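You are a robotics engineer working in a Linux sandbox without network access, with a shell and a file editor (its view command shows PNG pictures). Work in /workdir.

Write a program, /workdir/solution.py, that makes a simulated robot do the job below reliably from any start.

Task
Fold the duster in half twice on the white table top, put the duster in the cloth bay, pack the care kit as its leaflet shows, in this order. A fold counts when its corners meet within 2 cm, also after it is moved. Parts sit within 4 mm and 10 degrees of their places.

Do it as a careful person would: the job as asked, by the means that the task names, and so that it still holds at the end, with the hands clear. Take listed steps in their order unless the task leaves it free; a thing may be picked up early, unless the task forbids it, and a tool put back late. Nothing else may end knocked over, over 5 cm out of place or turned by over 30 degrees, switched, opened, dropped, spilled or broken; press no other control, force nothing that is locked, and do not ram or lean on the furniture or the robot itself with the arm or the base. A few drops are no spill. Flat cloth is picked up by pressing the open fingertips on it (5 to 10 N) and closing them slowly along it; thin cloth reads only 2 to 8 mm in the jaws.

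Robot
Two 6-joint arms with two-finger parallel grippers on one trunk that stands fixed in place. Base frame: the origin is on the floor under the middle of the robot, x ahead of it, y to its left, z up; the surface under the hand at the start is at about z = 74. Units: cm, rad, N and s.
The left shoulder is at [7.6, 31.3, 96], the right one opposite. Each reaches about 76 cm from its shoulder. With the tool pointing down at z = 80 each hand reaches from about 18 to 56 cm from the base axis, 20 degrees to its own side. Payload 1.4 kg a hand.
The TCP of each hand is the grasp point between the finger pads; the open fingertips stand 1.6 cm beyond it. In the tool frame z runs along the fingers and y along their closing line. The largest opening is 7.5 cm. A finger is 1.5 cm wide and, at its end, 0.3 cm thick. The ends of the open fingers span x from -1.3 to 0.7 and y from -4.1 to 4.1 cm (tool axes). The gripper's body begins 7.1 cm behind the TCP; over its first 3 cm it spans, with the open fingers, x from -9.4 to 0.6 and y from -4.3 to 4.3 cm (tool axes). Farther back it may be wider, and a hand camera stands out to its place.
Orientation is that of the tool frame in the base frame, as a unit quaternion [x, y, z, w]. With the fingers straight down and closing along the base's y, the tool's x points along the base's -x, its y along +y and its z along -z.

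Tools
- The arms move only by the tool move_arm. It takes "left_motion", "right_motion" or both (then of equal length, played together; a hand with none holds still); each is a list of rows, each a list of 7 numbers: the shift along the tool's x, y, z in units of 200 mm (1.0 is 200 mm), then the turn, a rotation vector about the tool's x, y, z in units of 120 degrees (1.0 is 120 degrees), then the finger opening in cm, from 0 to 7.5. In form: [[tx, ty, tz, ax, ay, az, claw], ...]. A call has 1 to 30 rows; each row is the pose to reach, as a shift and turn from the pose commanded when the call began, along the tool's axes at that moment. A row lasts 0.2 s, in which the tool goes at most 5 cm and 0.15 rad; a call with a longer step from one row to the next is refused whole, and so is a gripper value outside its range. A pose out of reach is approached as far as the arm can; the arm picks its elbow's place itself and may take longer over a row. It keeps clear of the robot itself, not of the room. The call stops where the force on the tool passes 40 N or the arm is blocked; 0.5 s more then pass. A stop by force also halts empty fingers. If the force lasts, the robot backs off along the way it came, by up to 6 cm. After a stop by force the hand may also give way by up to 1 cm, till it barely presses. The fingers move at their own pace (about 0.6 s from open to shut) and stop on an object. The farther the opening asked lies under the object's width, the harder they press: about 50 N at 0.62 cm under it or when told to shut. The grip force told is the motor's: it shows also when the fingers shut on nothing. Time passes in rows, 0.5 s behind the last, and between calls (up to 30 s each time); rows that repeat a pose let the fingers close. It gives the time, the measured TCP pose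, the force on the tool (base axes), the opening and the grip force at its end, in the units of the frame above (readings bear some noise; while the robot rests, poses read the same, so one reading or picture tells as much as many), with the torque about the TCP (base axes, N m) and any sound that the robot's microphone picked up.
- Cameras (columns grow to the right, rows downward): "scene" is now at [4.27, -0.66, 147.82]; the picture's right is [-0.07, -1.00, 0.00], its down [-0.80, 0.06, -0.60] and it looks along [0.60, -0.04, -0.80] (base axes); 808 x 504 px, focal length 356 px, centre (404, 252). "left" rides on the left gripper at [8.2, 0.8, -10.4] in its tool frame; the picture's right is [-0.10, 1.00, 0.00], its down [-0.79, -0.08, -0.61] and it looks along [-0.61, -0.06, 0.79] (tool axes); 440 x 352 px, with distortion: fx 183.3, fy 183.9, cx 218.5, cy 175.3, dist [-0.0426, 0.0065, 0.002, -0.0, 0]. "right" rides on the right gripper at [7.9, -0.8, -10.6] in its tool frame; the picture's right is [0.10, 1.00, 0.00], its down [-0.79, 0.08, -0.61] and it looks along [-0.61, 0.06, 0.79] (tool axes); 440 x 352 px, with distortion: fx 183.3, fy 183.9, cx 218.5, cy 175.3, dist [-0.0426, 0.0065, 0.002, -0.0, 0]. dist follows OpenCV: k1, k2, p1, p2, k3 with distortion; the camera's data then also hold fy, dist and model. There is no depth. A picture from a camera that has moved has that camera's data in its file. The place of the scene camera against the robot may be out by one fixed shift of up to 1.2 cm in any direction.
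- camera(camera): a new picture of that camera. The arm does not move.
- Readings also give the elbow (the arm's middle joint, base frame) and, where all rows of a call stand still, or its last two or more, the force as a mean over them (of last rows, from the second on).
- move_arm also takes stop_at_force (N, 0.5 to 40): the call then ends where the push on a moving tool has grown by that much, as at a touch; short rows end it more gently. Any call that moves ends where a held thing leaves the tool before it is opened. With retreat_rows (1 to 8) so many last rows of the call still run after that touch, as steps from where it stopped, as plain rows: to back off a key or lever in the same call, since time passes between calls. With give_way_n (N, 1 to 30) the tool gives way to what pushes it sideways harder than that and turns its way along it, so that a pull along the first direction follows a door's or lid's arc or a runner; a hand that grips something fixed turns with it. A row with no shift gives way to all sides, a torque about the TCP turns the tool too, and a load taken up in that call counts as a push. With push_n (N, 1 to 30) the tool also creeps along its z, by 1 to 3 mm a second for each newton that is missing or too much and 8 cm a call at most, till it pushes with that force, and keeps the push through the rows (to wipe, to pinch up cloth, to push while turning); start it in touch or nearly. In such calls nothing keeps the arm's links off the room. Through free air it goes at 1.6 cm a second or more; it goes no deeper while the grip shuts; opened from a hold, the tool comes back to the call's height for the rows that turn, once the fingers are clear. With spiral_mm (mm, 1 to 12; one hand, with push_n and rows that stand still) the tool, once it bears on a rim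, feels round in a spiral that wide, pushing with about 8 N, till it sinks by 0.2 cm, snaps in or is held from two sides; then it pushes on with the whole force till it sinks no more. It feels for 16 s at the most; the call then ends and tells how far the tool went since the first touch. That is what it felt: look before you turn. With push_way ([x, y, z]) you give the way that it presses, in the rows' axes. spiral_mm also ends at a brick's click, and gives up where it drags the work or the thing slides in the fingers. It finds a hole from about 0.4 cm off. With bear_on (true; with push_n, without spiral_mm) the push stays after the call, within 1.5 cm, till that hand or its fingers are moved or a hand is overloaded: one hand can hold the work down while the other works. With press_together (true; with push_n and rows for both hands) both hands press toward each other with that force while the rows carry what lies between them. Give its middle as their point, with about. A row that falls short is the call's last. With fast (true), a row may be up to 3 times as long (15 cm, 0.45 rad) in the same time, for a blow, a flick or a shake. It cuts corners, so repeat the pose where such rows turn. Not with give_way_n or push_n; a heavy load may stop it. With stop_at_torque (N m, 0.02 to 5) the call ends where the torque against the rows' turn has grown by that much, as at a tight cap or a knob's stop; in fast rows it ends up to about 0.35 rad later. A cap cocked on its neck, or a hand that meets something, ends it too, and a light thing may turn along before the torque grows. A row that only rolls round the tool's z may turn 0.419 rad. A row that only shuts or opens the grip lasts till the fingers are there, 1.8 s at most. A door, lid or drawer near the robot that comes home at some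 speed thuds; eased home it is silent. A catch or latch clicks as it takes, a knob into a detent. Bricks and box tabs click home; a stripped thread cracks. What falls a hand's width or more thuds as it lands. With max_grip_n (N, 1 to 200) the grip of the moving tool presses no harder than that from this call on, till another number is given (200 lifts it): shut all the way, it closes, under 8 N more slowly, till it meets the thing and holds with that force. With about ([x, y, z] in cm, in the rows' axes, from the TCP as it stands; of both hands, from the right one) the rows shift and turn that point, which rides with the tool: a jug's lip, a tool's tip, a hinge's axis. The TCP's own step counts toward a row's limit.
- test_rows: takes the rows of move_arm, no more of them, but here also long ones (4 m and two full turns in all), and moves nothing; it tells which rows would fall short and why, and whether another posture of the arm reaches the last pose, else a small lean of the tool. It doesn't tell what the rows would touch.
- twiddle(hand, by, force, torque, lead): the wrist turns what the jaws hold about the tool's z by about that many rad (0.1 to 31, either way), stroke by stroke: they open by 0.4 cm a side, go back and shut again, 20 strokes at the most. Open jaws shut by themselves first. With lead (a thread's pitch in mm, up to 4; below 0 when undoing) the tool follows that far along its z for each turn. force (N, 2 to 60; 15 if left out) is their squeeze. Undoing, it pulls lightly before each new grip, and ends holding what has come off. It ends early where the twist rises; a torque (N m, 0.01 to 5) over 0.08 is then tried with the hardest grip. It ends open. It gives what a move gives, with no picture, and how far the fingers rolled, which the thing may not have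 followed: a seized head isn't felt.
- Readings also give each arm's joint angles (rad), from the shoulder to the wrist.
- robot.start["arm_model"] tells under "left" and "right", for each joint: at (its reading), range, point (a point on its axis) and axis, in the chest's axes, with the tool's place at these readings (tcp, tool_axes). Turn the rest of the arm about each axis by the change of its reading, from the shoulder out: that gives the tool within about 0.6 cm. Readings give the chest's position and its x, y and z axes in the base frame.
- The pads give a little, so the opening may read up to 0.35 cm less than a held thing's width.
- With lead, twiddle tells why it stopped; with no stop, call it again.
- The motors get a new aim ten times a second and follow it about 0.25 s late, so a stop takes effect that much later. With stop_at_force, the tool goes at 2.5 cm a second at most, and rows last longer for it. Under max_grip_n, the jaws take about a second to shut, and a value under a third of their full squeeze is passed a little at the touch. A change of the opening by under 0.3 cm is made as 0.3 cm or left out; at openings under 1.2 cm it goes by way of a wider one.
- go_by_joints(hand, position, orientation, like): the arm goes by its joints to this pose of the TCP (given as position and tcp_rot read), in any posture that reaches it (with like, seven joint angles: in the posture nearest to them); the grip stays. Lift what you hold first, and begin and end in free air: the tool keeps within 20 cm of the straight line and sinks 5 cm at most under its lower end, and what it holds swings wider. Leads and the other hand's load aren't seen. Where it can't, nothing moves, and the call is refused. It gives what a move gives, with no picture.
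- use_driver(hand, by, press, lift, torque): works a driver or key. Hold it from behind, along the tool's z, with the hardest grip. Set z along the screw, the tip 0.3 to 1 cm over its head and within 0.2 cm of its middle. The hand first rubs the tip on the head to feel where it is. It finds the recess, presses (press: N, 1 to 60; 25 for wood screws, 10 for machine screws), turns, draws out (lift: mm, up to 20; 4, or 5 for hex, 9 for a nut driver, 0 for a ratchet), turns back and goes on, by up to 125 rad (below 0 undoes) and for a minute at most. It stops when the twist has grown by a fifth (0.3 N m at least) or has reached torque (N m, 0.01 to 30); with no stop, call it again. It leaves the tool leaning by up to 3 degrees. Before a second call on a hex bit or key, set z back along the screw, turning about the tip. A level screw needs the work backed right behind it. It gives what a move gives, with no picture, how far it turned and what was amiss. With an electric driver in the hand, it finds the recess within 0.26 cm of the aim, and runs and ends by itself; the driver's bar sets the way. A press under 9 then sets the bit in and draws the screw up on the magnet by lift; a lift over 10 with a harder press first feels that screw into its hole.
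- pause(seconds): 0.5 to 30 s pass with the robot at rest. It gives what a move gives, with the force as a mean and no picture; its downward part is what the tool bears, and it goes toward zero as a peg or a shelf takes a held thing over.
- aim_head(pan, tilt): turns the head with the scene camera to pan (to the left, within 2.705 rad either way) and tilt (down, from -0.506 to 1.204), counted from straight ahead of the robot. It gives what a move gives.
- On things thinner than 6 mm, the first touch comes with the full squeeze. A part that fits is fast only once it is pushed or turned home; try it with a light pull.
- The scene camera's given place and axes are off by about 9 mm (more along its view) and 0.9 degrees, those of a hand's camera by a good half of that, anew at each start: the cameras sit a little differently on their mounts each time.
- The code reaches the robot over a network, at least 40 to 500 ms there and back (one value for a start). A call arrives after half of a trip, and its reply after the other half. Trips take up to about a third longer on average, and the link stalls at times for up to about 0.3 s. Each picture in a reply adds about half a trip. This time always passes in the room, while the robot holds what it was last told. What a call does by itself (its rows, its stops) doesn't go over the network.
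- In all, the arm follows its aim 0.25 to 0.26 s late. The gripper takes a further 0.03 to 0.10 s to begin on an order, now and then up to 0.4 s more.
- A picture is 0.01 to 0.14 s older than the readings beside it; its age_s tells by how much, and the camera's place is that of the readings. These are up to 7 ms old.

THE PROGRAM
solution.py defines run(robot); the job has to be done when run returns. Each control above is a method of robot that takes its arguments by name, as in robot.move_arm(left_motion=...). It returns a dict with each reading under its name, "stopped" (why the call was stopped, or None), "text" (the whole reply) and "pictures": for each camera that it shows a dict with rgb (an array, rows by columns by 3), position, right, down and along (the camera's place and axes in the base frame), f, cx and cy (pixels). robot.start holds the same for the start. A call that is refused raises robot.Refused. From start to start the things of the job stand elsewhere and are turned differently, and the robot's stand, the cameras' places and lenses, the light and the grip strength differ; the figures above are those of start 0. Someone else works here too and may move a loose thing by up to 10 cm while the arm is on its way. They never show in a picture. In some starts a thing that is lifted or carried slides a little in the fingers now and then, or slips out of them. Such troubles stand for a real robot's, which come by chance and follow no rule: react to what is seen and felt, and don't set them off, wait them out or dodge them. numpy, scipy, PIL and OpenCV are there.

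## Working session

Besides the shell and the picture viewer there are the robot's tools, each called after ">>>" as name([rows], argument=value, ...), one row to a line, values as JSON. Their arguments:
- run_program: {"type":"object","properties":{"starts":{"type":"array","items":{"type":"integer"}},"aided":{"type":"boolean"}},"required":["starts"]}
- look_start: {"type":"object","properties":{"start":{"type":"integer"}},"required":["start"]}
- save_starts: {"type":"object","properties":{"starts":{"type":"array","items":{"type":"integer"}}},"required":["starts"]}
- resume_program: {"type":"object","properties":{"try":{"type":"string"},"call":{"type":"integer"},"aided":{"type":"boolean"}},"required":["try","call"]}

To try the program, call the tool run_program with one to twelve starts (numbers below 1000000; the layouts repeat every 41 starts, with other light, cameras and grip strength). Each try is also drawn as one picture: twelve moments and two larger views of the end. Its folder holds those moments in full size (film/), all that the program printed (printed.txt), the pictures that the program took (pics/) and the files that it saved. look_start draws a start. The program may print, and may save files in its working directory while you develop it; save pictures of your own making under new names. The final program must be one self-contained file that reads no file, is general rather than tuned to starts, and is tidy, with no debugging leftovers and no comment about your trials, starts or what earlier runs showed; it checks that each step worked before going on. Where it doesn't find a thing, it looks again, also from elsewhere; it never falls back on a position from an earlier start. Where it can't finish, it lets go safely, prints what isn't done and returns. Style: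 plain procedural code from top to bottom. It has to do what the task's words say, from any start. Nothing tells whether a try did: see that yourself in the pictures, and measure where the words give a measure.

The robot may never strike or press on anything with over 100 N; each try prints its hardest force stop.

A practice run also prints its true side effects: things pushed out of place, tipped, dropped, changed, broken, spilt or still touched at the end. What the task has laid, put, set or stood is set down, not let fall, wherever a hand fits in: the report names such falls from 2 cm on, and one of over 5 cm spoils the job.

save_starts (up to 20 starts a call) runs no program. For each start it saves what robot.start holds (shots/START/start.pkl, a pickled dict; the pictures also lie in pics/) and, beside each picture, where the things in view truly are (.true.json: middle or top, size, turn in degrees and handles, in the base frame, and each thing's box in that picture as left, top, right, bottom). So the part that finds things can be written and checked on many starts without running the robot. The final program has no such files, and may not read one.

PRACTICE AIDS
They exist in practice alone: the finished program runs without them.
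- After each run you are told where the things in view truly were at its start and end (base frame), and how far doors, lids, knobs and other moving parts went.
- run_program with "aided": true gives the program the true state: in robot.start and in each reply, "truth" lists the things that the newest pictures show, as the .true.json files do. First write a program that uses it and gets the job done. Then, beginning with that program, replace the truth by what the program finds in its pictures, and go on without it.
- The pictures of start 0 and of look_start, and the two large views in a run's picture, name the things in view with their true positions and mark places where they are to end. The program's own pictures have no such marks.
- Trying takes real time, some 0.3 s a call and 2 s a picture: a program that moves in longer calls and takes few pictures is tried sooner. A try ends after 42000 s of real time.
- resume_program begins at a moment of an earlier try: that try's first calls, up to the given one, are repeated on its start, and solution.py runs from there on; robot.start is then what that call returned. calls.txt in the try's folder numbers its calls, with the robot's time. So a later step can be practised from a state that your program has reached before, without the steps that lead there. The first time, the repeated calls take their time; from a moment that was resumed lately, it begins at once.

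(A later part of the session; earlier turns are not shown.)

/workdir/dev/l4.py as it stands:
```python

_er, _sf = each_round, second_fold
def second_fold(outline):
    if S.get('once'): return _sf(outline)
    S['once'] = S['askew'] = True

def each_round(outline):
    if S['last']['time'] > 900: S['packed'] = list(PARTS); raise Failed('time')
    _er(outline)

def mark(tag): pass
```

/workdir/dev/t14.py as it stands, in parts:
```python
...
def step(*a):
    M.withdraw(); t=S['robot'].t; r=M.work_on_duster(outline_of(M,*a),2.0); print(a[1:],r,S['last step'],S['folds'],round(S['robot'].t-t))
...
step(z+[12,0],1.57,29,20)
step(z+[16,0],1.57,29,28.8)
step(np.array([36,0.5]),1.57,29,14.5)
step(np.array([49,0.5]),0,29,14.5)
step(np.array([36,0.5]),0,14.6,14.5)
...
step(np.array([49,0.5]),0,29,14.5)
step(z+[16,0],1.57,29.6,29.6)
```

```bash
cd /workdir/dev; sed -n 560,1118p e_cloth.py
```

```text
            return True
    return False


def end_hold(hand, end, other):
    """The plan for pinching a point that sticks out, facing the other hand's point."""
    along = other - end["tip"]
    inward = unit(end["inward"] + 0.3 * unit(along))
    return hold_at(hand, end["tip"] + OFF_TIP * inward, [angle_of(inward + weight * unit(along)) for weight in (0.5, 2, 9)],
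                   pitch_for(norm(along) - 4))


def by_ends(outline, left, right):
    """Takes two points that stick out and lays the duster out between them."""
    holds = {"left": end_hold("left", left, right["tip"]), "right": end_hold("right", right, left["tip"])}
    if not fit_together(holds):
        return False
    top("ends", pts=[hold["spot"] for hold in holds.values()], outline=outline); print("ENDS")  # DEV
    take_up(holds)
    lay_out(max(norm(between_hands()) - 1, 15.0))
    let_go(*SIDE)
    return True


def by_point(outline, edge, inward):
    """One hand takes the top layer near the border and draws the duster across the zone. The other one takes the
    corner that trails, and both lay it out."""
    for hand in sorted(SIDE, key=lambda hand: norm(edge - BASE[hand][:2]) + 15 * SIDE[hand] * inward[1]):
        hold = hold_at(hand, edge + 4.2 * inward, angle_of(inward) + np.array([0, 0.5, -0.5, math.pi, 1, -1]), 0.1, 4.6)
        if hold:
            break
    else:
        return False
    top("trail", pts=[hold["spot"]], outline=outline); print("TRAIL")  # DEV
    take_up({hand: hold})
    carry_cloth({hand: trailing_way(hand)}, 3.5)
    other, held = other_hand(hand), tip_of(hand)[:2]
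    tail = max(corners_of(see_cloth("tail")), key=lambda end: norm(end["tip"] - held), default=None)
    hold = tail and norm(tail["tip"] - held) > 18 and end_hold(other, tail, held)
    if hold and gap(hand) < 0.45:
        take_up({other: hold})
        lay_out(max(norm(between_hands()) - 1, 15.0))
        let_go(*SIDE)
    else:
        let_go(hand)
        S["trailing"] = tail["tip"] if tail else S["zone"]
    return True


def square_corners(outline):
    """By end and hand, the corners of a duster that lies nearly square, whether they show or not; else none."""
    middle, angle, length, width = rectangle_of(outline)
    ahead = heading(wrap(angle, math.pi / 2))
    across = np.ptp(outline @ left_of(ahead))
    if openness(outline) < 0.7 or area_of(outline) < 0.85 * length * width or abs(across - CLOTH) > 1.5:
        return {}
    near = middle + ahead * (((outline - middle) @ ahead).min() + 0.3)
    ends = {"far": end_corners(near + ahead * CLOTH, ahead, across - 0.4), "near": end_corners(near, -ahead, across - 0.4)}
    return {end: {hand: dict(corner, ear=ear_at(outline, corner["tip"])) for hand, corner in corners.items()}
            for end, corners in ends.items()}


def brush_ears(outline):
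    """Brushes the corners that are due at one end; each is due again while its dog-ear shrinks. Tells whether any was."""
    for end, corners in square_corners(outline).items() if S["ears"] else ():
        due = {hand: corner for hand, corner in corners.items() if S["ears"][end, hand][0] < corner["ear"] < S["ears"][end, hand][1]}
        for hand, corner in due.items():
            S["ears"][end, hand] = (EAR, corner["ear"] - 0.4)
            corner["tip"][0] = min(corner["tip"][0], leaflet_x() + 0.3 if hand == "right" else math.inf)
        if due:
            print("BRUSH" + end.upper(), {hand: round(corner["ear"], 1) for hand, corner in due.items()}, tr())  # DEV
            brush(due, *((13.0, 0.5) if end == "far" else (8.0, -0.5)))
            S["last step"] = "brush"
            return True
    return False


def ways_to_spread(outline):
    """What the duster might be taken by: (merit, the step, its arguments)."""
    corners, middle, is_open, found = corners_of(outline), outline.mean(0), openness(outline) > 0.33, []
    for first in corners:
        from_tail, flaw = norm(first["tip"] - S["trailing"]), min(first["flaw"], 1.5)
        found.append((8 + 25 * (not is_open) + 0.5 * norm(first["tip"] - middle) - 0.2 * from_tail - 2 * flaw, by_point,
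                      (first["tip"], unit(first["inward"] + unit(middle - first["tip"])))))
        for way in (1, -1):
            rough = line_of(leg_of(outline, first, way, 1, 21))[2]
            if flaw < 1 and rough < 0.55 and is_open:
                found.append((39 - 8 * flaw - 0.3 * from_tail - 10 * rough, by_corner, (first, way)))
        for second in corners:
            between, along = first["tip"] - second["tip"], (second["index"] - first["index"]) % len(outline) * SPACING
            length, flaws = norm(between), (flaw, min(second["flaw"], 1.5))
            if unit(between)[1] > 0.5 and length > 17:
                merit = min(length, 28) - 4 * sum(flaws) - 0.3 * (first["tip"] + second["tip"] - 2 * middle)[0]
                found.append((merit - 10 * (along > length + 8 and openness(outline) > 0.6), by_ends, (first, second)))
                if max(flaws) < 1.1 and 24.5 < length < CLOTH + 1.4 and 21 < along < length + 1.5 and openness(outline) > 0.45:
                    merit = 65 if length > CLOTH - 1.2 else 40
                    found.append((merit - sum(flaws), by_edge, ({"left": first, "right": second},)))
    if square_corners(outline):
        found.append((52, by_edge, (square_corners(outline)["near"],)))
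    for k in range(0, len(outline), 16):
        found.append((0.0, by_point, (outline[k - 4], left_of(unit(outline[k] - outline[k - 8])))))
    return found


def spread_more(outline):
    """Makes the most promising step towards a duster that hangs by one hem. The longer this takes, the more the choice
    is varied; a step is not readily made twice running, least of all after a mishap."""
    def rank(way):
        again = (way[1].__name__ == S["last step"]) * ((way[1] is not by_corner) + S["losses"])
        return (S["chance"] + 4 * S["losses"]) * S["dice"].normal() - way[0] + 15 * again

    S.update(chance=min(S["chance"] + 0.5, 5.0), ears={})
    for _, step, arguments in sorted(ways_to_spread(outline), key=rank):
        S["last step"] = step.__name__
        if step(outline, *arguments):
            return
    raise Failed("the duster lies out of reach")


# ---------------------------------------------------------------- folding

# How far short of the far end, and how high, the hands pass as they lay half of the duster down and turn back over it.
FOLDING = [(1, HANGS - 0.9), (5, 23), (10.5, 20), (15, 17.3), (18.3, 14.5), (16, 11), (13, 9.2), (9.5, 6.3, 0.3 * TRAIL)]


def end_corners(end, outward, width):
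    """By hand, the corners of an end of this width as they should be."""
    along = left_of(outward) * np.sign(outward[0])
    return {hand: {"tip": end + side * width / 2 * along, "inward": unit(-outward - side * along), "legs": 7.0}
            for hand, side in SIDE.items()}


def open_along(way, steps, hands=tuple(SIDE)):
    """Lets go of what was laid down going this way. The fingers on that side keep their place while the others open;
    each step gives the opening, and how far the hands have gone on and up."""
    start, frames = {hand: S["aim"][hand] for hand in hands}, []
    for opening, ahead, up in steps:
        frames.append({})
        for hand, (p, R) in start.items():
            tip = placed(TIP, (p, R)) + R[:, 1] * np.sign(R[:2, 1] @ -way) * opening / 2 + at(way * ahead, up)
            frames[-1][hand] = (*holding(hand, tip[:2], tip[2] - S["felt table"][hand], R), opening)
    play(frames)


def slip_off(way, reach=5.0):
    """The fingers open a little as they go on, so that the hem unrolls between them and slides out."""
    steps = [(0.7, 0.6, 0)] + [(1.5, ahead, 0) for ahead in np.arange(1.4, reach, 0.67)]
    open_along(way, steps + [(3.0, reach + 0.3, 1.0), (4.5, reach + 0.3, 3.5)])


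def lay_on(far, span):
    """Lays the hem that the hands hold on the far corners, a little short of the end that the second fold will turn
    over. Gives these corners as last seen."""
    ahead = -left_of(unit(far["left"]["tip"] - far["right"]["tip"]))
    for stations in ([(HELD + 3.0, 3.1, TRAIL)] * 2, [(HELD + 0.8, 1.6, TRAIL)] + [(HELD, 1.1, TRAIL)] * 2):
        ends = {hand: corner["tip"] + lag_of(hand, 3.0)[:2] * [0, 1] for hand, corner in far.items()}
        carry_cloth(facing((ends["left"] + ends["right"]) / 2 - [0, 0.3], ahead, span, stations), 1.2)
        if len(stations) == 2:
            far = {hand: corner_in(look(hand), dict(corner, legs=4.75), 1.5, CLOTH_Z + 0.2) or corner for hand, corner in far.items()}
    for hand in SIDE: keep(look(hand), "down"); print("DOWN", hand, "tip-far", (tip_of(hand)[:2] - far[hand]["tip"]) @ np.array([ahead, left_of(ahead)]).T, tr() and [(np.array(c) + at(gauge(), 0) - tip_of(hand)).round(1).tolist() for c in tr()[0] if norm(c - tip_of(hand)) < 7])  # DEV
    slip_off(ahead)
    return far, ahead


def brush(corners, start, yaw=0.5):
    """A pinch leaves a corner curled. From start inside these corners, the shut fingertips feel for the cloth, pass
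    outwards close over it, and press the corners flat. They make up for the arms' lag on the way."""
    def poses(inside, height):
        return {hand: (at(corner["tip"] + corner["inward"] * [inside, min(inside, 5.0)], levels[hand] + height)
                       - axes[hand] @ TIP + behind[hand], axes[hand]) for hand, corner in corners.items()}

    def run_through(stations):
        return play(rows_through([{hand: (*pose, 0.0) for hand, pose in poses(*station).items()} for station in stations], 0.8))

    axes = {hand: holding(hand, corner["tip"], 0.0, tool(-yaw * SIDE[hand]))[1] for hand, corner in corners.items()}
    levels = {hand: S["felt table"][hand] + level_at(corner["tip"] + start * corner["inward"]) for hand, corner in corners.items()}
    behind = {hand: np.zeros(3) for hand in corners}
    S["grip"].update({hand: 0.0 for hand in corners})
    approach(poses(start + 2, 4.0))
    for k, stations in enumerate([[(start, 2.0)], [(start + 1.5, 2.2), (start, 0.9)], [(start - 1, 0.55), (4.5, 0.55)]]):
        if not run_through(stations + stations[-1:]):
            break
        behind = {hand: lag_of(hand, 2.0) for hand in corners}
        patted("brush%d" % k, corners, levels)  # DEV
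        if k == 0:
            run_through([(start, -1.0)] * 2)
            levels = {hand: tip_of(hand)[2] for hand in corners}
            patted("level", corners, S["felt table"])  # DEV
    else:
        run_through([(0.2, 0.5)] + [(0.2, -1.0)] * 3 + [(0.2, 2.4), (1.0, 2.4)] + [(1.0, -1.0)] * 3)
        patted("pressed", corners, levels)  # DEV
    travel({hand: [raised(S["aim"][hand], 3.0), pose] for hand, pose in poses(2.5, 5.0).items()}, 1.5)
    patted("free", corners, levels)  # DEV


def first_fold(span):
    """With a hem in the hands: hangs the duster, lays its lower half down towards the robot and the hem on its far
    end. Tells whether that end came to lie flat; if not, the hands still hold the duster."""
    end = S["first fold's end"]
    carry_cloth(abreast(hanging_stations(end[0] + 8 - S["zone"][0]), span))
    carry_cloth(facing(end, heading(0), span, [(-8, HANGS + 2)] + [(-8, HANGS + 0.8)] * 4 + FOLDING), 1.5)
    far = {hand: corner_in(look(hand), corner, 4.0) for hand, corner in end_corners(end, heading(0), CLOTH).items()}
    between = all(far.values()) and far["left"]["tip"] - far["right"]["tip"]
    print("FAR", between, norm(between), tr())  # DEV
    if abs(norm(between) - CLOTH - 0.3) > 1.3 or abs(between[0]) > 1.5 or \
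            any(corner["fit"] < 0.68 + 0.04 * corner["blunt"] for corner in far.values()):
        return False
    far, ahead = lay_on(far, span)
    S["folds"] = 1
    for hand in SIDE: keep(look(hand), "laid" + hand)  # DEV
    print("LAID", strip_err(ahead))  # DEV
    brush(far, 6.0)
    S["askew"] = not layers_meet(far, 2.3)
    return True


def unfold(outline):
    """Takes the top layer of a first fold that has gone wrong and lays the duster out again."""
    middle, angle, length, width = rectangle_of(outline)
    ahead = heading(angle + math.pi / 2)
    holds = {hand: corner_hold(hand, corner, -SIDE[hand], pitch_for(length - 5), 2.5, 6.6, -2.0)
             for hand, corner in end_corners(middle + ahead * width / 2, ahead, length).items()}
    print("UNFOLD")  # DEV
    if fit_together(holds):
        take_up(holds)
        lay_out(norm(between_hands()), HANGS - 2.2)
        let_hem_go()


def turn_strip(outline, goal, last):
    """Presses both hands on the duster that is folded once and slides it to goal, turning it to this heading."""
    (middle, first, _, _), frames = rectangle_of(outline), []
    for share in [0] * 5 + list(np.linspace(0, 1, 20)) + [1] * 2:
        angle, centre = first + share * (last - first + 0.08 * np.sign(last - first)), middle + share * (goal - middle)
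        frames.append({hand: holding(hand, centre - side * 9 * heading(angle), 0.5, rot([-0.3 * side * math.cos(angle), 0, 0])
                                     @ tool(angle + 0.455 - 0.925 * side)) for hand, side in SIDE.items()})
    S["grip"].update({hand: 0.0 for hand in SIDE})
    approach({hand: raised(pose, 4.0) for hand, pose in frames[0].items()})
    if play(rows_through([{hand: (*raised(pose, up), 0.0) for hand, pose in frames[0].items()} for up in (1.5, 0.3, 0.3)], 2.0)):
        press([{hand: (p - at(give_of(hand, (p, R)), 0) * min(k / 4, 1), R, 0.0) for hand, (p, R) in frame.items()}
               for k, frame in enumerate(frames)], 4)
    travel({hand: [(S["aim"][hand][0] + [0, side, 3.0], S["aim"][hand][1])] for hand, side in SIDE.items()}, 2.0)


def at_hem(ahead, trail, pitch):
    return rot(at(left_of(ahead) * trail, 0)) @ tool(angle_of(ahead) - math.pi / 2, pitch)


def at_crease(ahead, trail, yaw):
    return rot(at(left_of(ahead) * trail, 0)) @ rot(at(0.45 * ahead, 0)) @ tool(angle_of(ahead) + yaw)


def take_both_layers(corners, ahead):
    """Takes the near end of the strip. A scoop would leave the lower of the two loose corners lying. So the right hand
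    lifts the crease, and the left one slides a finger under both hems beside the corners that still lie."""
    def crease_up(share):
        spot = crease + share ** 2 * (3.0 * ahead + 3.0 * along)
        return holding("right", spot, 8.4 * share, at_crease(ahead, 0.4 * share ** 2, 0.0), ahead)

    def under_hem(depth, height, opening=6.0):
        R = at_hem(ahead, -0.6, 0.6)
        lower_tip = at(corner + depth * ahead - 3.7 * along, TABLE_Z + height) + behind
        return lower_tip + R[:, 1] * np.sign(R[:2, 1] @ ahead) * opening / 2 - R @ TIP, R, float(opening)

    along, corner, behind = left_of(ahead), corners["left"]["tip"], np.zeros(3)
    hold = corner_hold("right", corners["right"], 1, 0.12, 2.7, 2.6)
    if hold is None:
        raise LostHold
    corner = corner + take_up({"right": hold}, layers=2)["right"]["corner"]["tip"] - corners["right"]["tip"]
    crease, S["grip"]["left"] = tip_of("right")[:2], 6.0
    carry_cloth({"right": [crease_up(share) for share in (0.35, 0.6, 0.8, 1, 1)]}, 1.0)
< truncated lines 272-276 >
...["tip"]) @ np.array([ahead, along]).T, tr() and sorted([((np.array(c[:2]) + gauge() - corner) @ np.array([ahead, along]).T).round(1).tolist() for c in tr()[0]], key=norm)[:2])  # DEV
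    p, R, _ = under_hem(-1.5, 4.0)
    approach({"left": (p + at(5 * along, 0), R)})
    play(rows_through([{"left": under_hem(-1.5, height)} for height in (3.5, 2.0, 2.0, 2.0)], 1.0))
    behind = lag_of("left", 1.5)
    print("behind", behind); show("ready", ahead)  # DEV
    play(rows_through([{"left": under_hem(depth, 1.1)} for depth in (-0.7, 1.6, 1.6)], 0.8))
    show("in", ahead)  # DEV
    for height in (1.1, 1.6):
        if play([{"left": under_hem(1.6, height, opening)} for opening in (*np.arange(gap("left"), 0.6, -0.4), 0, 0, 0)]):
            break
    show("shut", ahead)  # DEV
    if not all(map(has_cloth, SIDE)) or not 0.185 < gap("left") < 0.3:
        play(rows_through([{"left": under_hem(-3, 4.0, 3.0)}], 0.5))
        travel({"right": [crease_up(share) for share in (0.8, 0.6, 0.4, 0.15)]}, 1.0)
        raise LostHold


def with_strip(corner, span, stations):
    """The ways of the hands that hold the strip's end, through stations: how far short of this far left corner, how
    high, and how much the fingers trail. The twist of the crease in the right hand takes up some cloth."""
    ahead = heading(angle_of(corner["inward"]) + 0.75 * math.pi)
    twist = max(-1.1, -1.2 - angle_of(ahead))
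    left = corner["tip"] - 4.2 * left_of(ahead)
    right = left - span * left_of(ahead)
    return {"left": [holding("left", left - short * ahead, height, at_hem(ahead, trail, 0.3), ahead)
                     for short, height, trail in stations],
            "right": [holding("right", right - short * ahead, 0.85 * height, at_crease(ahead, max(trail, 0.4), twist), ahead)
                      for short, height, trail in stations]}


def second_fold(outline):
    """Folds the strip into a square: takes its near end, draws the strip into reach, and lays that end on the far one."""
    middle, angle, length, width = rectangle_of(outline)
    ahead = heading(angle)
    corners = end_corners(middle - ahead * length / 2, -ahead, width)
    set_layers(ahead); S["P0"] = corners["left"]["tip"]; print("START", layers(ahead))  # DEV
    S["askew"] = True
    take_both_layers(corners, ahead)
    span = norm(tip_of("left") - tip_of("right")) + TAUT
    drawn = max(42.0, S["zone"][0] + 14) - corners["left"]["tip"][0]
    far = {"tip": corners["left"]["tip"] + drawn * ahead, "inward": heading(angle - 0.75 * math.pi), "legs": 4.75}
    carry_cloth(with_strip(far, span, [(drawn - 4, 6.5, -0.2), (13, 12.5, 0), (18.5, 15.8, 0)]), 1.5)
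    for reach, stations in ((7.0, [(16, 11.8, 0), (12, 10.2, 0.1), (8.5, 7.6, 0.35)]), (2.5, [(4.7, 4.2, TRAIL)] * 2),
                            (1.5, [(2.4, 2.4, TRAIL)] + [(2.2, 1.4, TRAIL)] * 2)):
        show("lay", ahead)  # DEV
        far["tip"] = (corner_in(look("left"), far, reach, CLOTH_Z + 0.3) or far)["tip"]
        behind = lag_of("left", 3.0)[:2] * [0, 1]
        carry_cloth(with_strip(dict(far, tip=far["tip"] + behind), span, stations), 1.3)
    show("down", ahead)  # DEV
    open_along(ahead, [(0.8, 0.4, 0), (1.6, 1, 0), (2.4, 1.6, 0), (3.2, 2.2, 0.2), (4, 3, 0.6), (4, 3.5, 1.6), (4, 3.8, 3), (4, 3.8, 4)])
    S.update({"folds": 2, "open corner": angle_of(-far["inward"])})
    keep(look("left"), "Lreleased"); print("RELEASED", layers(ahead))  # DEV
    withdraw(["right"])
    S["askew"] = not layers_meet({"left": far}, 2.05)


# ---------------------------------------------------------------- putting the duster in the bay

# The way of the fingers that tow the duster over the rim: x and y from the middle of the bay, and the height.
TOWING = [(-9.2, 14.5, 6), (-7.6, 10.7, 7), (-5.6, 6.9, 6.5), (-1.8, 1.1, 5.2), (1.2, -2.2, 3.4), (5.5, -5.9, 1.6)]


def diagonal_of(outline):
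    """The middle of the folded duster, and the way from there to its open corner."""
    middle, angle, length, width = rectangle_of(outline)
    S["open corner"] += wrap(angle + math.pi / 4 - S["open corner"], math.pi / 2)
    out = heading(S["open corner"])
    return middle, out * (width + length) / math.sqrt(8)


def from_bay(x, y):
    return placed(np.array([BAY_X + x, y, 0]), S["caddy"])[:2]


def beside_bay():
    """Where the middle of the folded duster lies before it is towed into the bay."""
    return np.maximum(from_bay(-14, 24.5), [27.0, -math.inf])


def turn_to_bay():
    """How far the folded duster has to turn for the corner where its creases meet to point at the bay."""
    return wrap(angle_of(S["caddy"][1][:, 0]) + 2.21 - S["open corner"])


def is_beside_bay(outline):
    middle, _ = diagonal_of(outline)
    return norm(middle - beside_bay()) < 4.5 and abs(turn_to_bay()) < 0.4


def slide_to_bay(outline):
    """Presses the open fingertips on the folded duster and slides it beside the bay."""
    middle, diagonal = diagonal_of(outline)
    turn = turn_to_bay()
    poses = [holding("right", middle + share * (beside_bay() - middle), 0.7,
                     tool(bearing("right", (middle + beside_bay()) / 2) + turn * (share - 0.5)))
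             for share in list(np.linspace(0, 1, 27)) + [1] * 3]
    S["grip"]["right"] = 7.0
    approach({"right": raised(poses[0], 4.0)})
    if play(rows_through([{"right": (*raised(poses[0], up), 7.0)} for up in (1.5, 0.5, 0.5)], 2.0)):
        bear_evenly({"right": poses[0]}, 4)
        p0, R0 = S["aim"]["right"]
        press([{"right": (p + p0 - poses[0][0], R0 @ poses[0][1].T @ R, 7.0)} for p, R in poses], 4)
        S["open corner"] += turn
    st("right", "slid")  # DEV
    straight("right", *raised(S["aim"]["right"], 5.0), step=1.5)


def stow(outline):
    """Scoops up the corner where both creases meet, which holds all layers alike, and tows the duster into the bay."""
    middle, diagonal = diagonal_of(outline)
    inward, depth = unit(diagonal), 5.0
    hold = hold_at("right", middle - diagonal + inward * (depth - OUTSIDE) / 2,
                   angle_of(inward) - math.pi / 2 + np.array([0, 0.2, -0.2, -0.4]), 0.1, depth + OUTSIDE,
                   {"tip": middle - diagonal, "inward": inward}, inward)
    if hold is None:
        raise LostHold
    R, turn = take_up({"right": hold}, 8, 4)["right"]["pose"][1], turn_to_bay() + 0.1
    watch("right", "got"); print("GOT", layers(heading(S["open corner"] - math.pi / 4)))  # DEV
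    way = [holding("right", tip_of("right")[:2] - 2 * inward, 3.0, R)]
    way += [holding("right", from_bay(x, y), height, rot([0, 0, turn]) @ R) for x, y, height in TOWING]
    carry_cloth({"right": way}, 1.3)
    S.update({"folds": 3, "open corner": S["open corner"] + turn})
    watch("right", "tow"); print("TOW", layers(heading(S["open corner"] - math.pi / 4)))  # DEV
    steps = [(opening, 0.8 * opening, 0) for opening in (0.6, 1.2, 1.8, 2.4, 3, 3)] + [(3, 2.4, up) for up in (1.5, 3, 5, 7)]
    open_along(-heading(S["open corner"]), steps, ["right"])


def corner_views(corners):
    """Close pictures of these corners, from outside and from so low down that the edges of the layers show."""
    poses = {}
    for hand, corner in corners.items():
        spot = corner["tip"] + 6.5 * corner["inward"]
        yaw = bearing(hand, spot) + np.clip(wrap(angle_of(corner["inward"]) - bearing(hand, spot)), -1.7, 1.7)
        poses[hand] = holding(hand, spot, 2.4 + 8 * level_at(spot), tool(yaw, 0.62 - 0.5 * level_at(spot)))
        S["grip"][hand] = OPEN
    approach(poses)
    return {hand: look(hand) for hand in corners}


def edge_marks(light):
    """Where this even picture of a corner shows sharp lines; those along its rows or columns may be faint."""
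    detail, marks = cv2.GaussianBlur(light, (0, 0), 1.5) - cv2.GaussianBlur(light, (0, 0), 3.2), 0
    for across, down, least in ((0.1, 0.1, 0.014), (12, 0.1, 0.011), (0.1, 12, 0.011)):
        drawn_out = cv2.GaussianBlur(detail, (0, 0), sigmaX=across, sigmaY=down)
        contrast = cv2.GaussianBlur(np.hypot(drawn_out, 3 * np.hypot(*np.gradient(drawn_out))), (0, 0), 1.5)
        crest = contrast > 0.7 * cv2.dilate(contrast, np.ones((15, 15))) * (across != down)
        marks |= np.uint8(crest & (contrast > max(least, 2.6 * np.median(contrast[100:, 100:]))))
    _, labels, sizes, _ = cv2.connectedComponentsWithStats(marks)
    return marks * (sizes[:, 2:4].max(1) > 24)[labels]


def corner_patch(view, image, corner, z):
    """An even grid round a corner, with its rows and columns along the legs, and what the image shows there."""
    legs = np.array([heading(angle_of(corner["inward"]) + side * math.pi / 4) for side in (1, -1)])
    spots = corner["tip"] + np.dstack(np.meshgrid(*[np.arange(-2, 8, 0.05)] * 2)) @ legs
    return spots, sample(image, project(view, np.dstack([spots, np.full(spots.shape[:2], z)])))


def top_corner(view, corner, z):
    """The corner of the top layer: the nearest point to the outline's corner that can be reached from well inside
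    without crossing an edge."""
    spots, light = corner_patch(view, np.log(np.float32(view["rgb"]) + 10) @ np.float32([0.4, 0.4, 0.2]), corner, z)
    smooth = cv2.erode(1 - edge_marks(light), np.ones((31, 31)), borderValue=0)
    smooth[:45] = smooth[:, :45] = 0
    labels = cv2.connectedComponents(smooth)[1]
    inner = labels[140:, 140:]
    if not inner.any():
        return spots[-1, -1]
    top = cv2.dilate(np.uint8(labels == np.bincount(inner[inner > 0]).argmax()), np.ones((43, 43)))
    return spots[top > 0][np.linalg.norm(spots[top > 0] - corner["tip"], axis=1).argmin()]


def outer_tips(view, corner, z):
    """The tips of the layers that stick out at this corner, but not where the bay's rim cuts the outline."""
    spots, strength = corner_patch(view, cv2.GaussianBlur(view["tones"][..., :2].sum(2), (0, 0), 0.7), corner, z)
    cloth = np.uint8(strength >= 0.6 * np.median(strength[50:140, 50:140]) + 0.4 * np.median(strength[:25]))
    labels = cv2.connectedComponents(cv2.morphologyEx(cloth, cv2.MORPH_OPEN, np.ones((11, 11))))[1]
    cloth = np.uint8(labels == np.bincount(labels[50:140, 50:140].ravel()).argmax())
    outline = outline_along(max(cv2.findContours(cloth, cv2.RETR_EXTERNAL, cv2.CHAIN_APPROX_NONE)[0], key=len), spots)
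    tips, inward = [], angle_of(corner["inward"])
    for side in (1, -1):
        on_leg = outline[(outline - corner["tip"]) @ heading(inward + side * math.pi / 4) < 0.45]
        tips.append(outline[(outline @ heading(inward + side * 0.44)).argmin()])
        tips.append(min(on_leg, key=lambda point: norm(point - corner["tip"]), default=corner["tip"]))
    eye = view["pose"][0]
    return [tip for tip in tips if level_at(tip + (eye[:2] - tip) * RIM_Z / (eye[2] - z)) < FOAM_Z]


def layers_apart(corners):
    """How far apart the tips of the layers lie at these corners, and the corners as seen. The top layer may overhang
    and hide the others. On the table it was just laid on the given corners, which tells by how much. In the bay the
    given corner encloses all layers, and more than one tip has to show."""
    views, apart, seen = corner_views(corners), [], {}
    for hand, corner in corners.items():
        level = level_at(corner["tip"] + 5 * corner["inward"])
        view, z = views[hand], CLOTH_Z + 0.2 + level
        seen[hand] = corner_in(view, dict(corner, legs=6.0), 3.0, z)
        if seen[hand] is None:
            checked(hand, view, corners, None, None); oracle(99)  # DEV
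            return math.inf, None
        tips = [top_corner(view, seen[hand], z), seen[hand]["tip"], *outer_tips(view, seen[hand], z)]
        apart += [norm(a - b) for a in tips for b in tips]
        if level == 0:
            apart.append(norm(tips[0] - corner["tip"]) - norm(tips[0] - tips[1]) + 0.7)
        else:
            apart.append(1.15 * norm(tips[0] - corner["tip"]))
            apart.append(math.inf if max(apart) < 0.5 else 0.0)
        checked(hand, view, corners, seen[hand], tips)  # DEV
    oracle("%.1f" % max(apart))  # DEV
    return max(apart), seen


def layers_meet(corners, limit):
    """Whether the layers lie less than limit apart at these corners; if it is close, after brushing them."""
    apart, seen = layers_apart(corners)
    if limit - 0.5 < apart < limit + 2:
        brush(seen, 6.0)
        apart, _ = layers_apart(corners)
    return apart < limit


def open_corner(outline):
    middle, diagonal = diagonal_of(outline)
    return {"tip": middle + diagonal, "inward": -unit(diagonal)}


def is_strip(outline):
    _, _, length, width = rectangle_of(outline)
    print("is_strip", width, length, area_of(outline) / (width * length))  # DEV
    return 13.9 < width < 15.7 and 28 < length < 31.5 and area_of(outline) > 0.9 * width * length


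def is_square(outline):
    _, _, length, width = rectangle_of(outline)
    print("is_square", width, length, area_of(outline) / (width * length))  # DEV
    return 13.2 < width and length < 17 and area_of(outline) > 0.77 * width * length


def is_in_bay(outline):
    """Whether the head sees all of the duster within the bay's rim."""
    at_rim = outline + (HEAD[:2] - outline) * RIM_Z / (HEAD[2] - TABLE_Z)
    return np.abs(in_caddy_frame(at_rim) - [BAY_X, 0]).max() < BAY_HALF + 1.0


# ---------------------------------------------------------------- the cloth's place

def choose_zone():
    """The middle of the near end of the patch of table on which the duster is spread, and the places of the folds,
    clear of the leaflet."""
    x, y = S["table"]
    S["zone"] = np.array([max(25.0, x - 33), max(y + 1.5, -1.5)])
    S["first fold's end"] = np.maximum(S["zone"] + [14.5, 0], [43.0, 0.5])
    S["strip's place"] = np.array([max(49.0, S["zone"][0] + 17), np.clip(y + 56 - x, -1.5, 8.0) if x < 54 else -1.5])
    S["felt table"] = {hand: TABLE_Z for hand in SIDE}


def leaflet_x():
    """How far ahead the right hand may go on the table before it meets the leaflet's stand."""
    return S["table"][0] + 9


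def in_zone(spots, extra=0.0):
    x, y = (spots - S["zone"]).T
    return (x < 40 + extra) & (y < 26 + extra)


def note_duster(outline):
    (x, y), sizes, angle = cv2.minAreaRect(np.float32(outline))
    S["duster"] = ((np.array([x, y, TABLE_Z]), rot([0, 0, math.radians(angle)])), np.append(sizes, 4.4) / 2, False)


def clear_zone():
    """Stands the parts that are in the duster's way farther to the left."""
    for _ in range(16):
        check_parts()
        extra = {name: 5.0 if name == "bottle" else PARTS[name]["size"][0] / 2 - 1 for name in S["parts"]}
        names = [name for name, pose in S["parts"].items() if in_zone(pose[0][:2], extra[name])]
        names.sort(key=lambda name: (name != "bottle", norm(S["parts"][name][0][:2] - BASE["left"][:2])))
        if not any(shift_part("left", name, S["zone"] + [8, 40], lambda spots: ~in_zone(spots, extra[name] + 1.5))
                   for name in names):
            print("zone left with", names)  # DEV
            break
        park("left")
```

```bash
cd /workdir/dev; python3 - <<'E'
s=open('t14.py').read()
s=s.replace("step(z+[16,0],1.57,29,28.8)\n","step(z+[16,0],1.57,29,28.8)\nstep(z+[16,0],1.57,29,28.8)\n")
s=s.replace("step(z+[16,0],1.57,29.6,29.6)\n","step(z+[16,0],1.57,29.6,29.6)\nstep(z+[16,0],1.57,29.6,29.6)\n")
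open('t14.py','w').write(s)
E
./mk.sh l2.py; time timeout 200 python3 t14.py 2>&1 | tail -25; cat l2.py | head -40
```

```text
(1.5, 20, 10) False by_point 0 57
(0.8, 22, 22) False by_corner 0 28
(1.57, 29, 20) False by_edge 0 28
(1.57, 29, 28.8) False brush 0 21
(1.57, 29, 28.8) False by_edge 1 82
(1.57, 29, 14.5) False by_edge 1 17
(0, 29, 14.5) False by_edge 2 81
(0, 14.6, 14.5) False by_edge 2 17
(0, 14.6, 14.5) False by_edge 3 26
(0, 14.6, 14.5) True by_edge 3 25
(1.57, 29, 14.5) False by_edge 0 28
(0, 29, 14.5) False by_edge 0 53
(1.57, 29.6, 29.6) False brush 0 21
(1.57, 29.6, 29.6) False by_edge 1 82

def lost():
    import traceback, sys
    print('LOST', gap('left'), gap('right'), [f.name for f in traceback.extract_tb(sys.exc_info()[2])][1:])

def each_round(outline):
    pickle.dump((outline, tr(), gauge()), open('o%03d.pkl' % _N[0], 'wb'))
    _, angle, _, _ = rectangle_of(outline)
    if S['last']['time'] > S.setdefault('limit', S['last']['time'] + LIMIT) + 300 * (S['folds'] > 0 and not S['askew']): raise Failed('time')
    if S['folds'] == 1 and abs(angle) <= 0.2: print('TURNED', strip_err(heading(angle + math.pi / 2))); mark('turned%d' % _N[0])
    if S['folds'] == 2: mark('packet%d' % _N[0]); print('PACKET')
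    if S['folds'] == 3: mark('bay%d' % _N[0]); q = in_caddy_frame(outline) - [BAY_X, 0]; print('INBAY', is_in_bay(outline), q.min(0), q.max(0))

def checked(hand, view, corners, seen, tips):
    S['far'] = corners
    if S['folds'] == 1: S.pop('layers', None)
    sample_view(view, 'chk%d%s' % (S['folds'], hand), heading(S.get('open corner', 0) - math.pi / 4))
    print('MEASURE', S['folds'], hand, seen and '%.1f %.1f' % (max(norm(a - b) for a in tips for b in tips), norm(tips[0] - corners[hand]['tip'])))

def oracle(meet):
    if S['folds'] == 1: print('FOLDED', strip_err(heading(0)), meet)
    print('VERDICT', S['folds'], meet, dists())
    return meet

LIMIT = 2700
PAT_PICS = ()
real	0m4.770s
user	0m4.171s
sys	0m0.254s
```

```bash
cd /workdir/dev; mkdir -p v25; cp a_core.py b_cal.py c_see.py d_parts.py e_cloth.py f_run.py v25/; ./mk.sh l2.py l4.py; python3 undefined.py
```

```text
undefined set()
```

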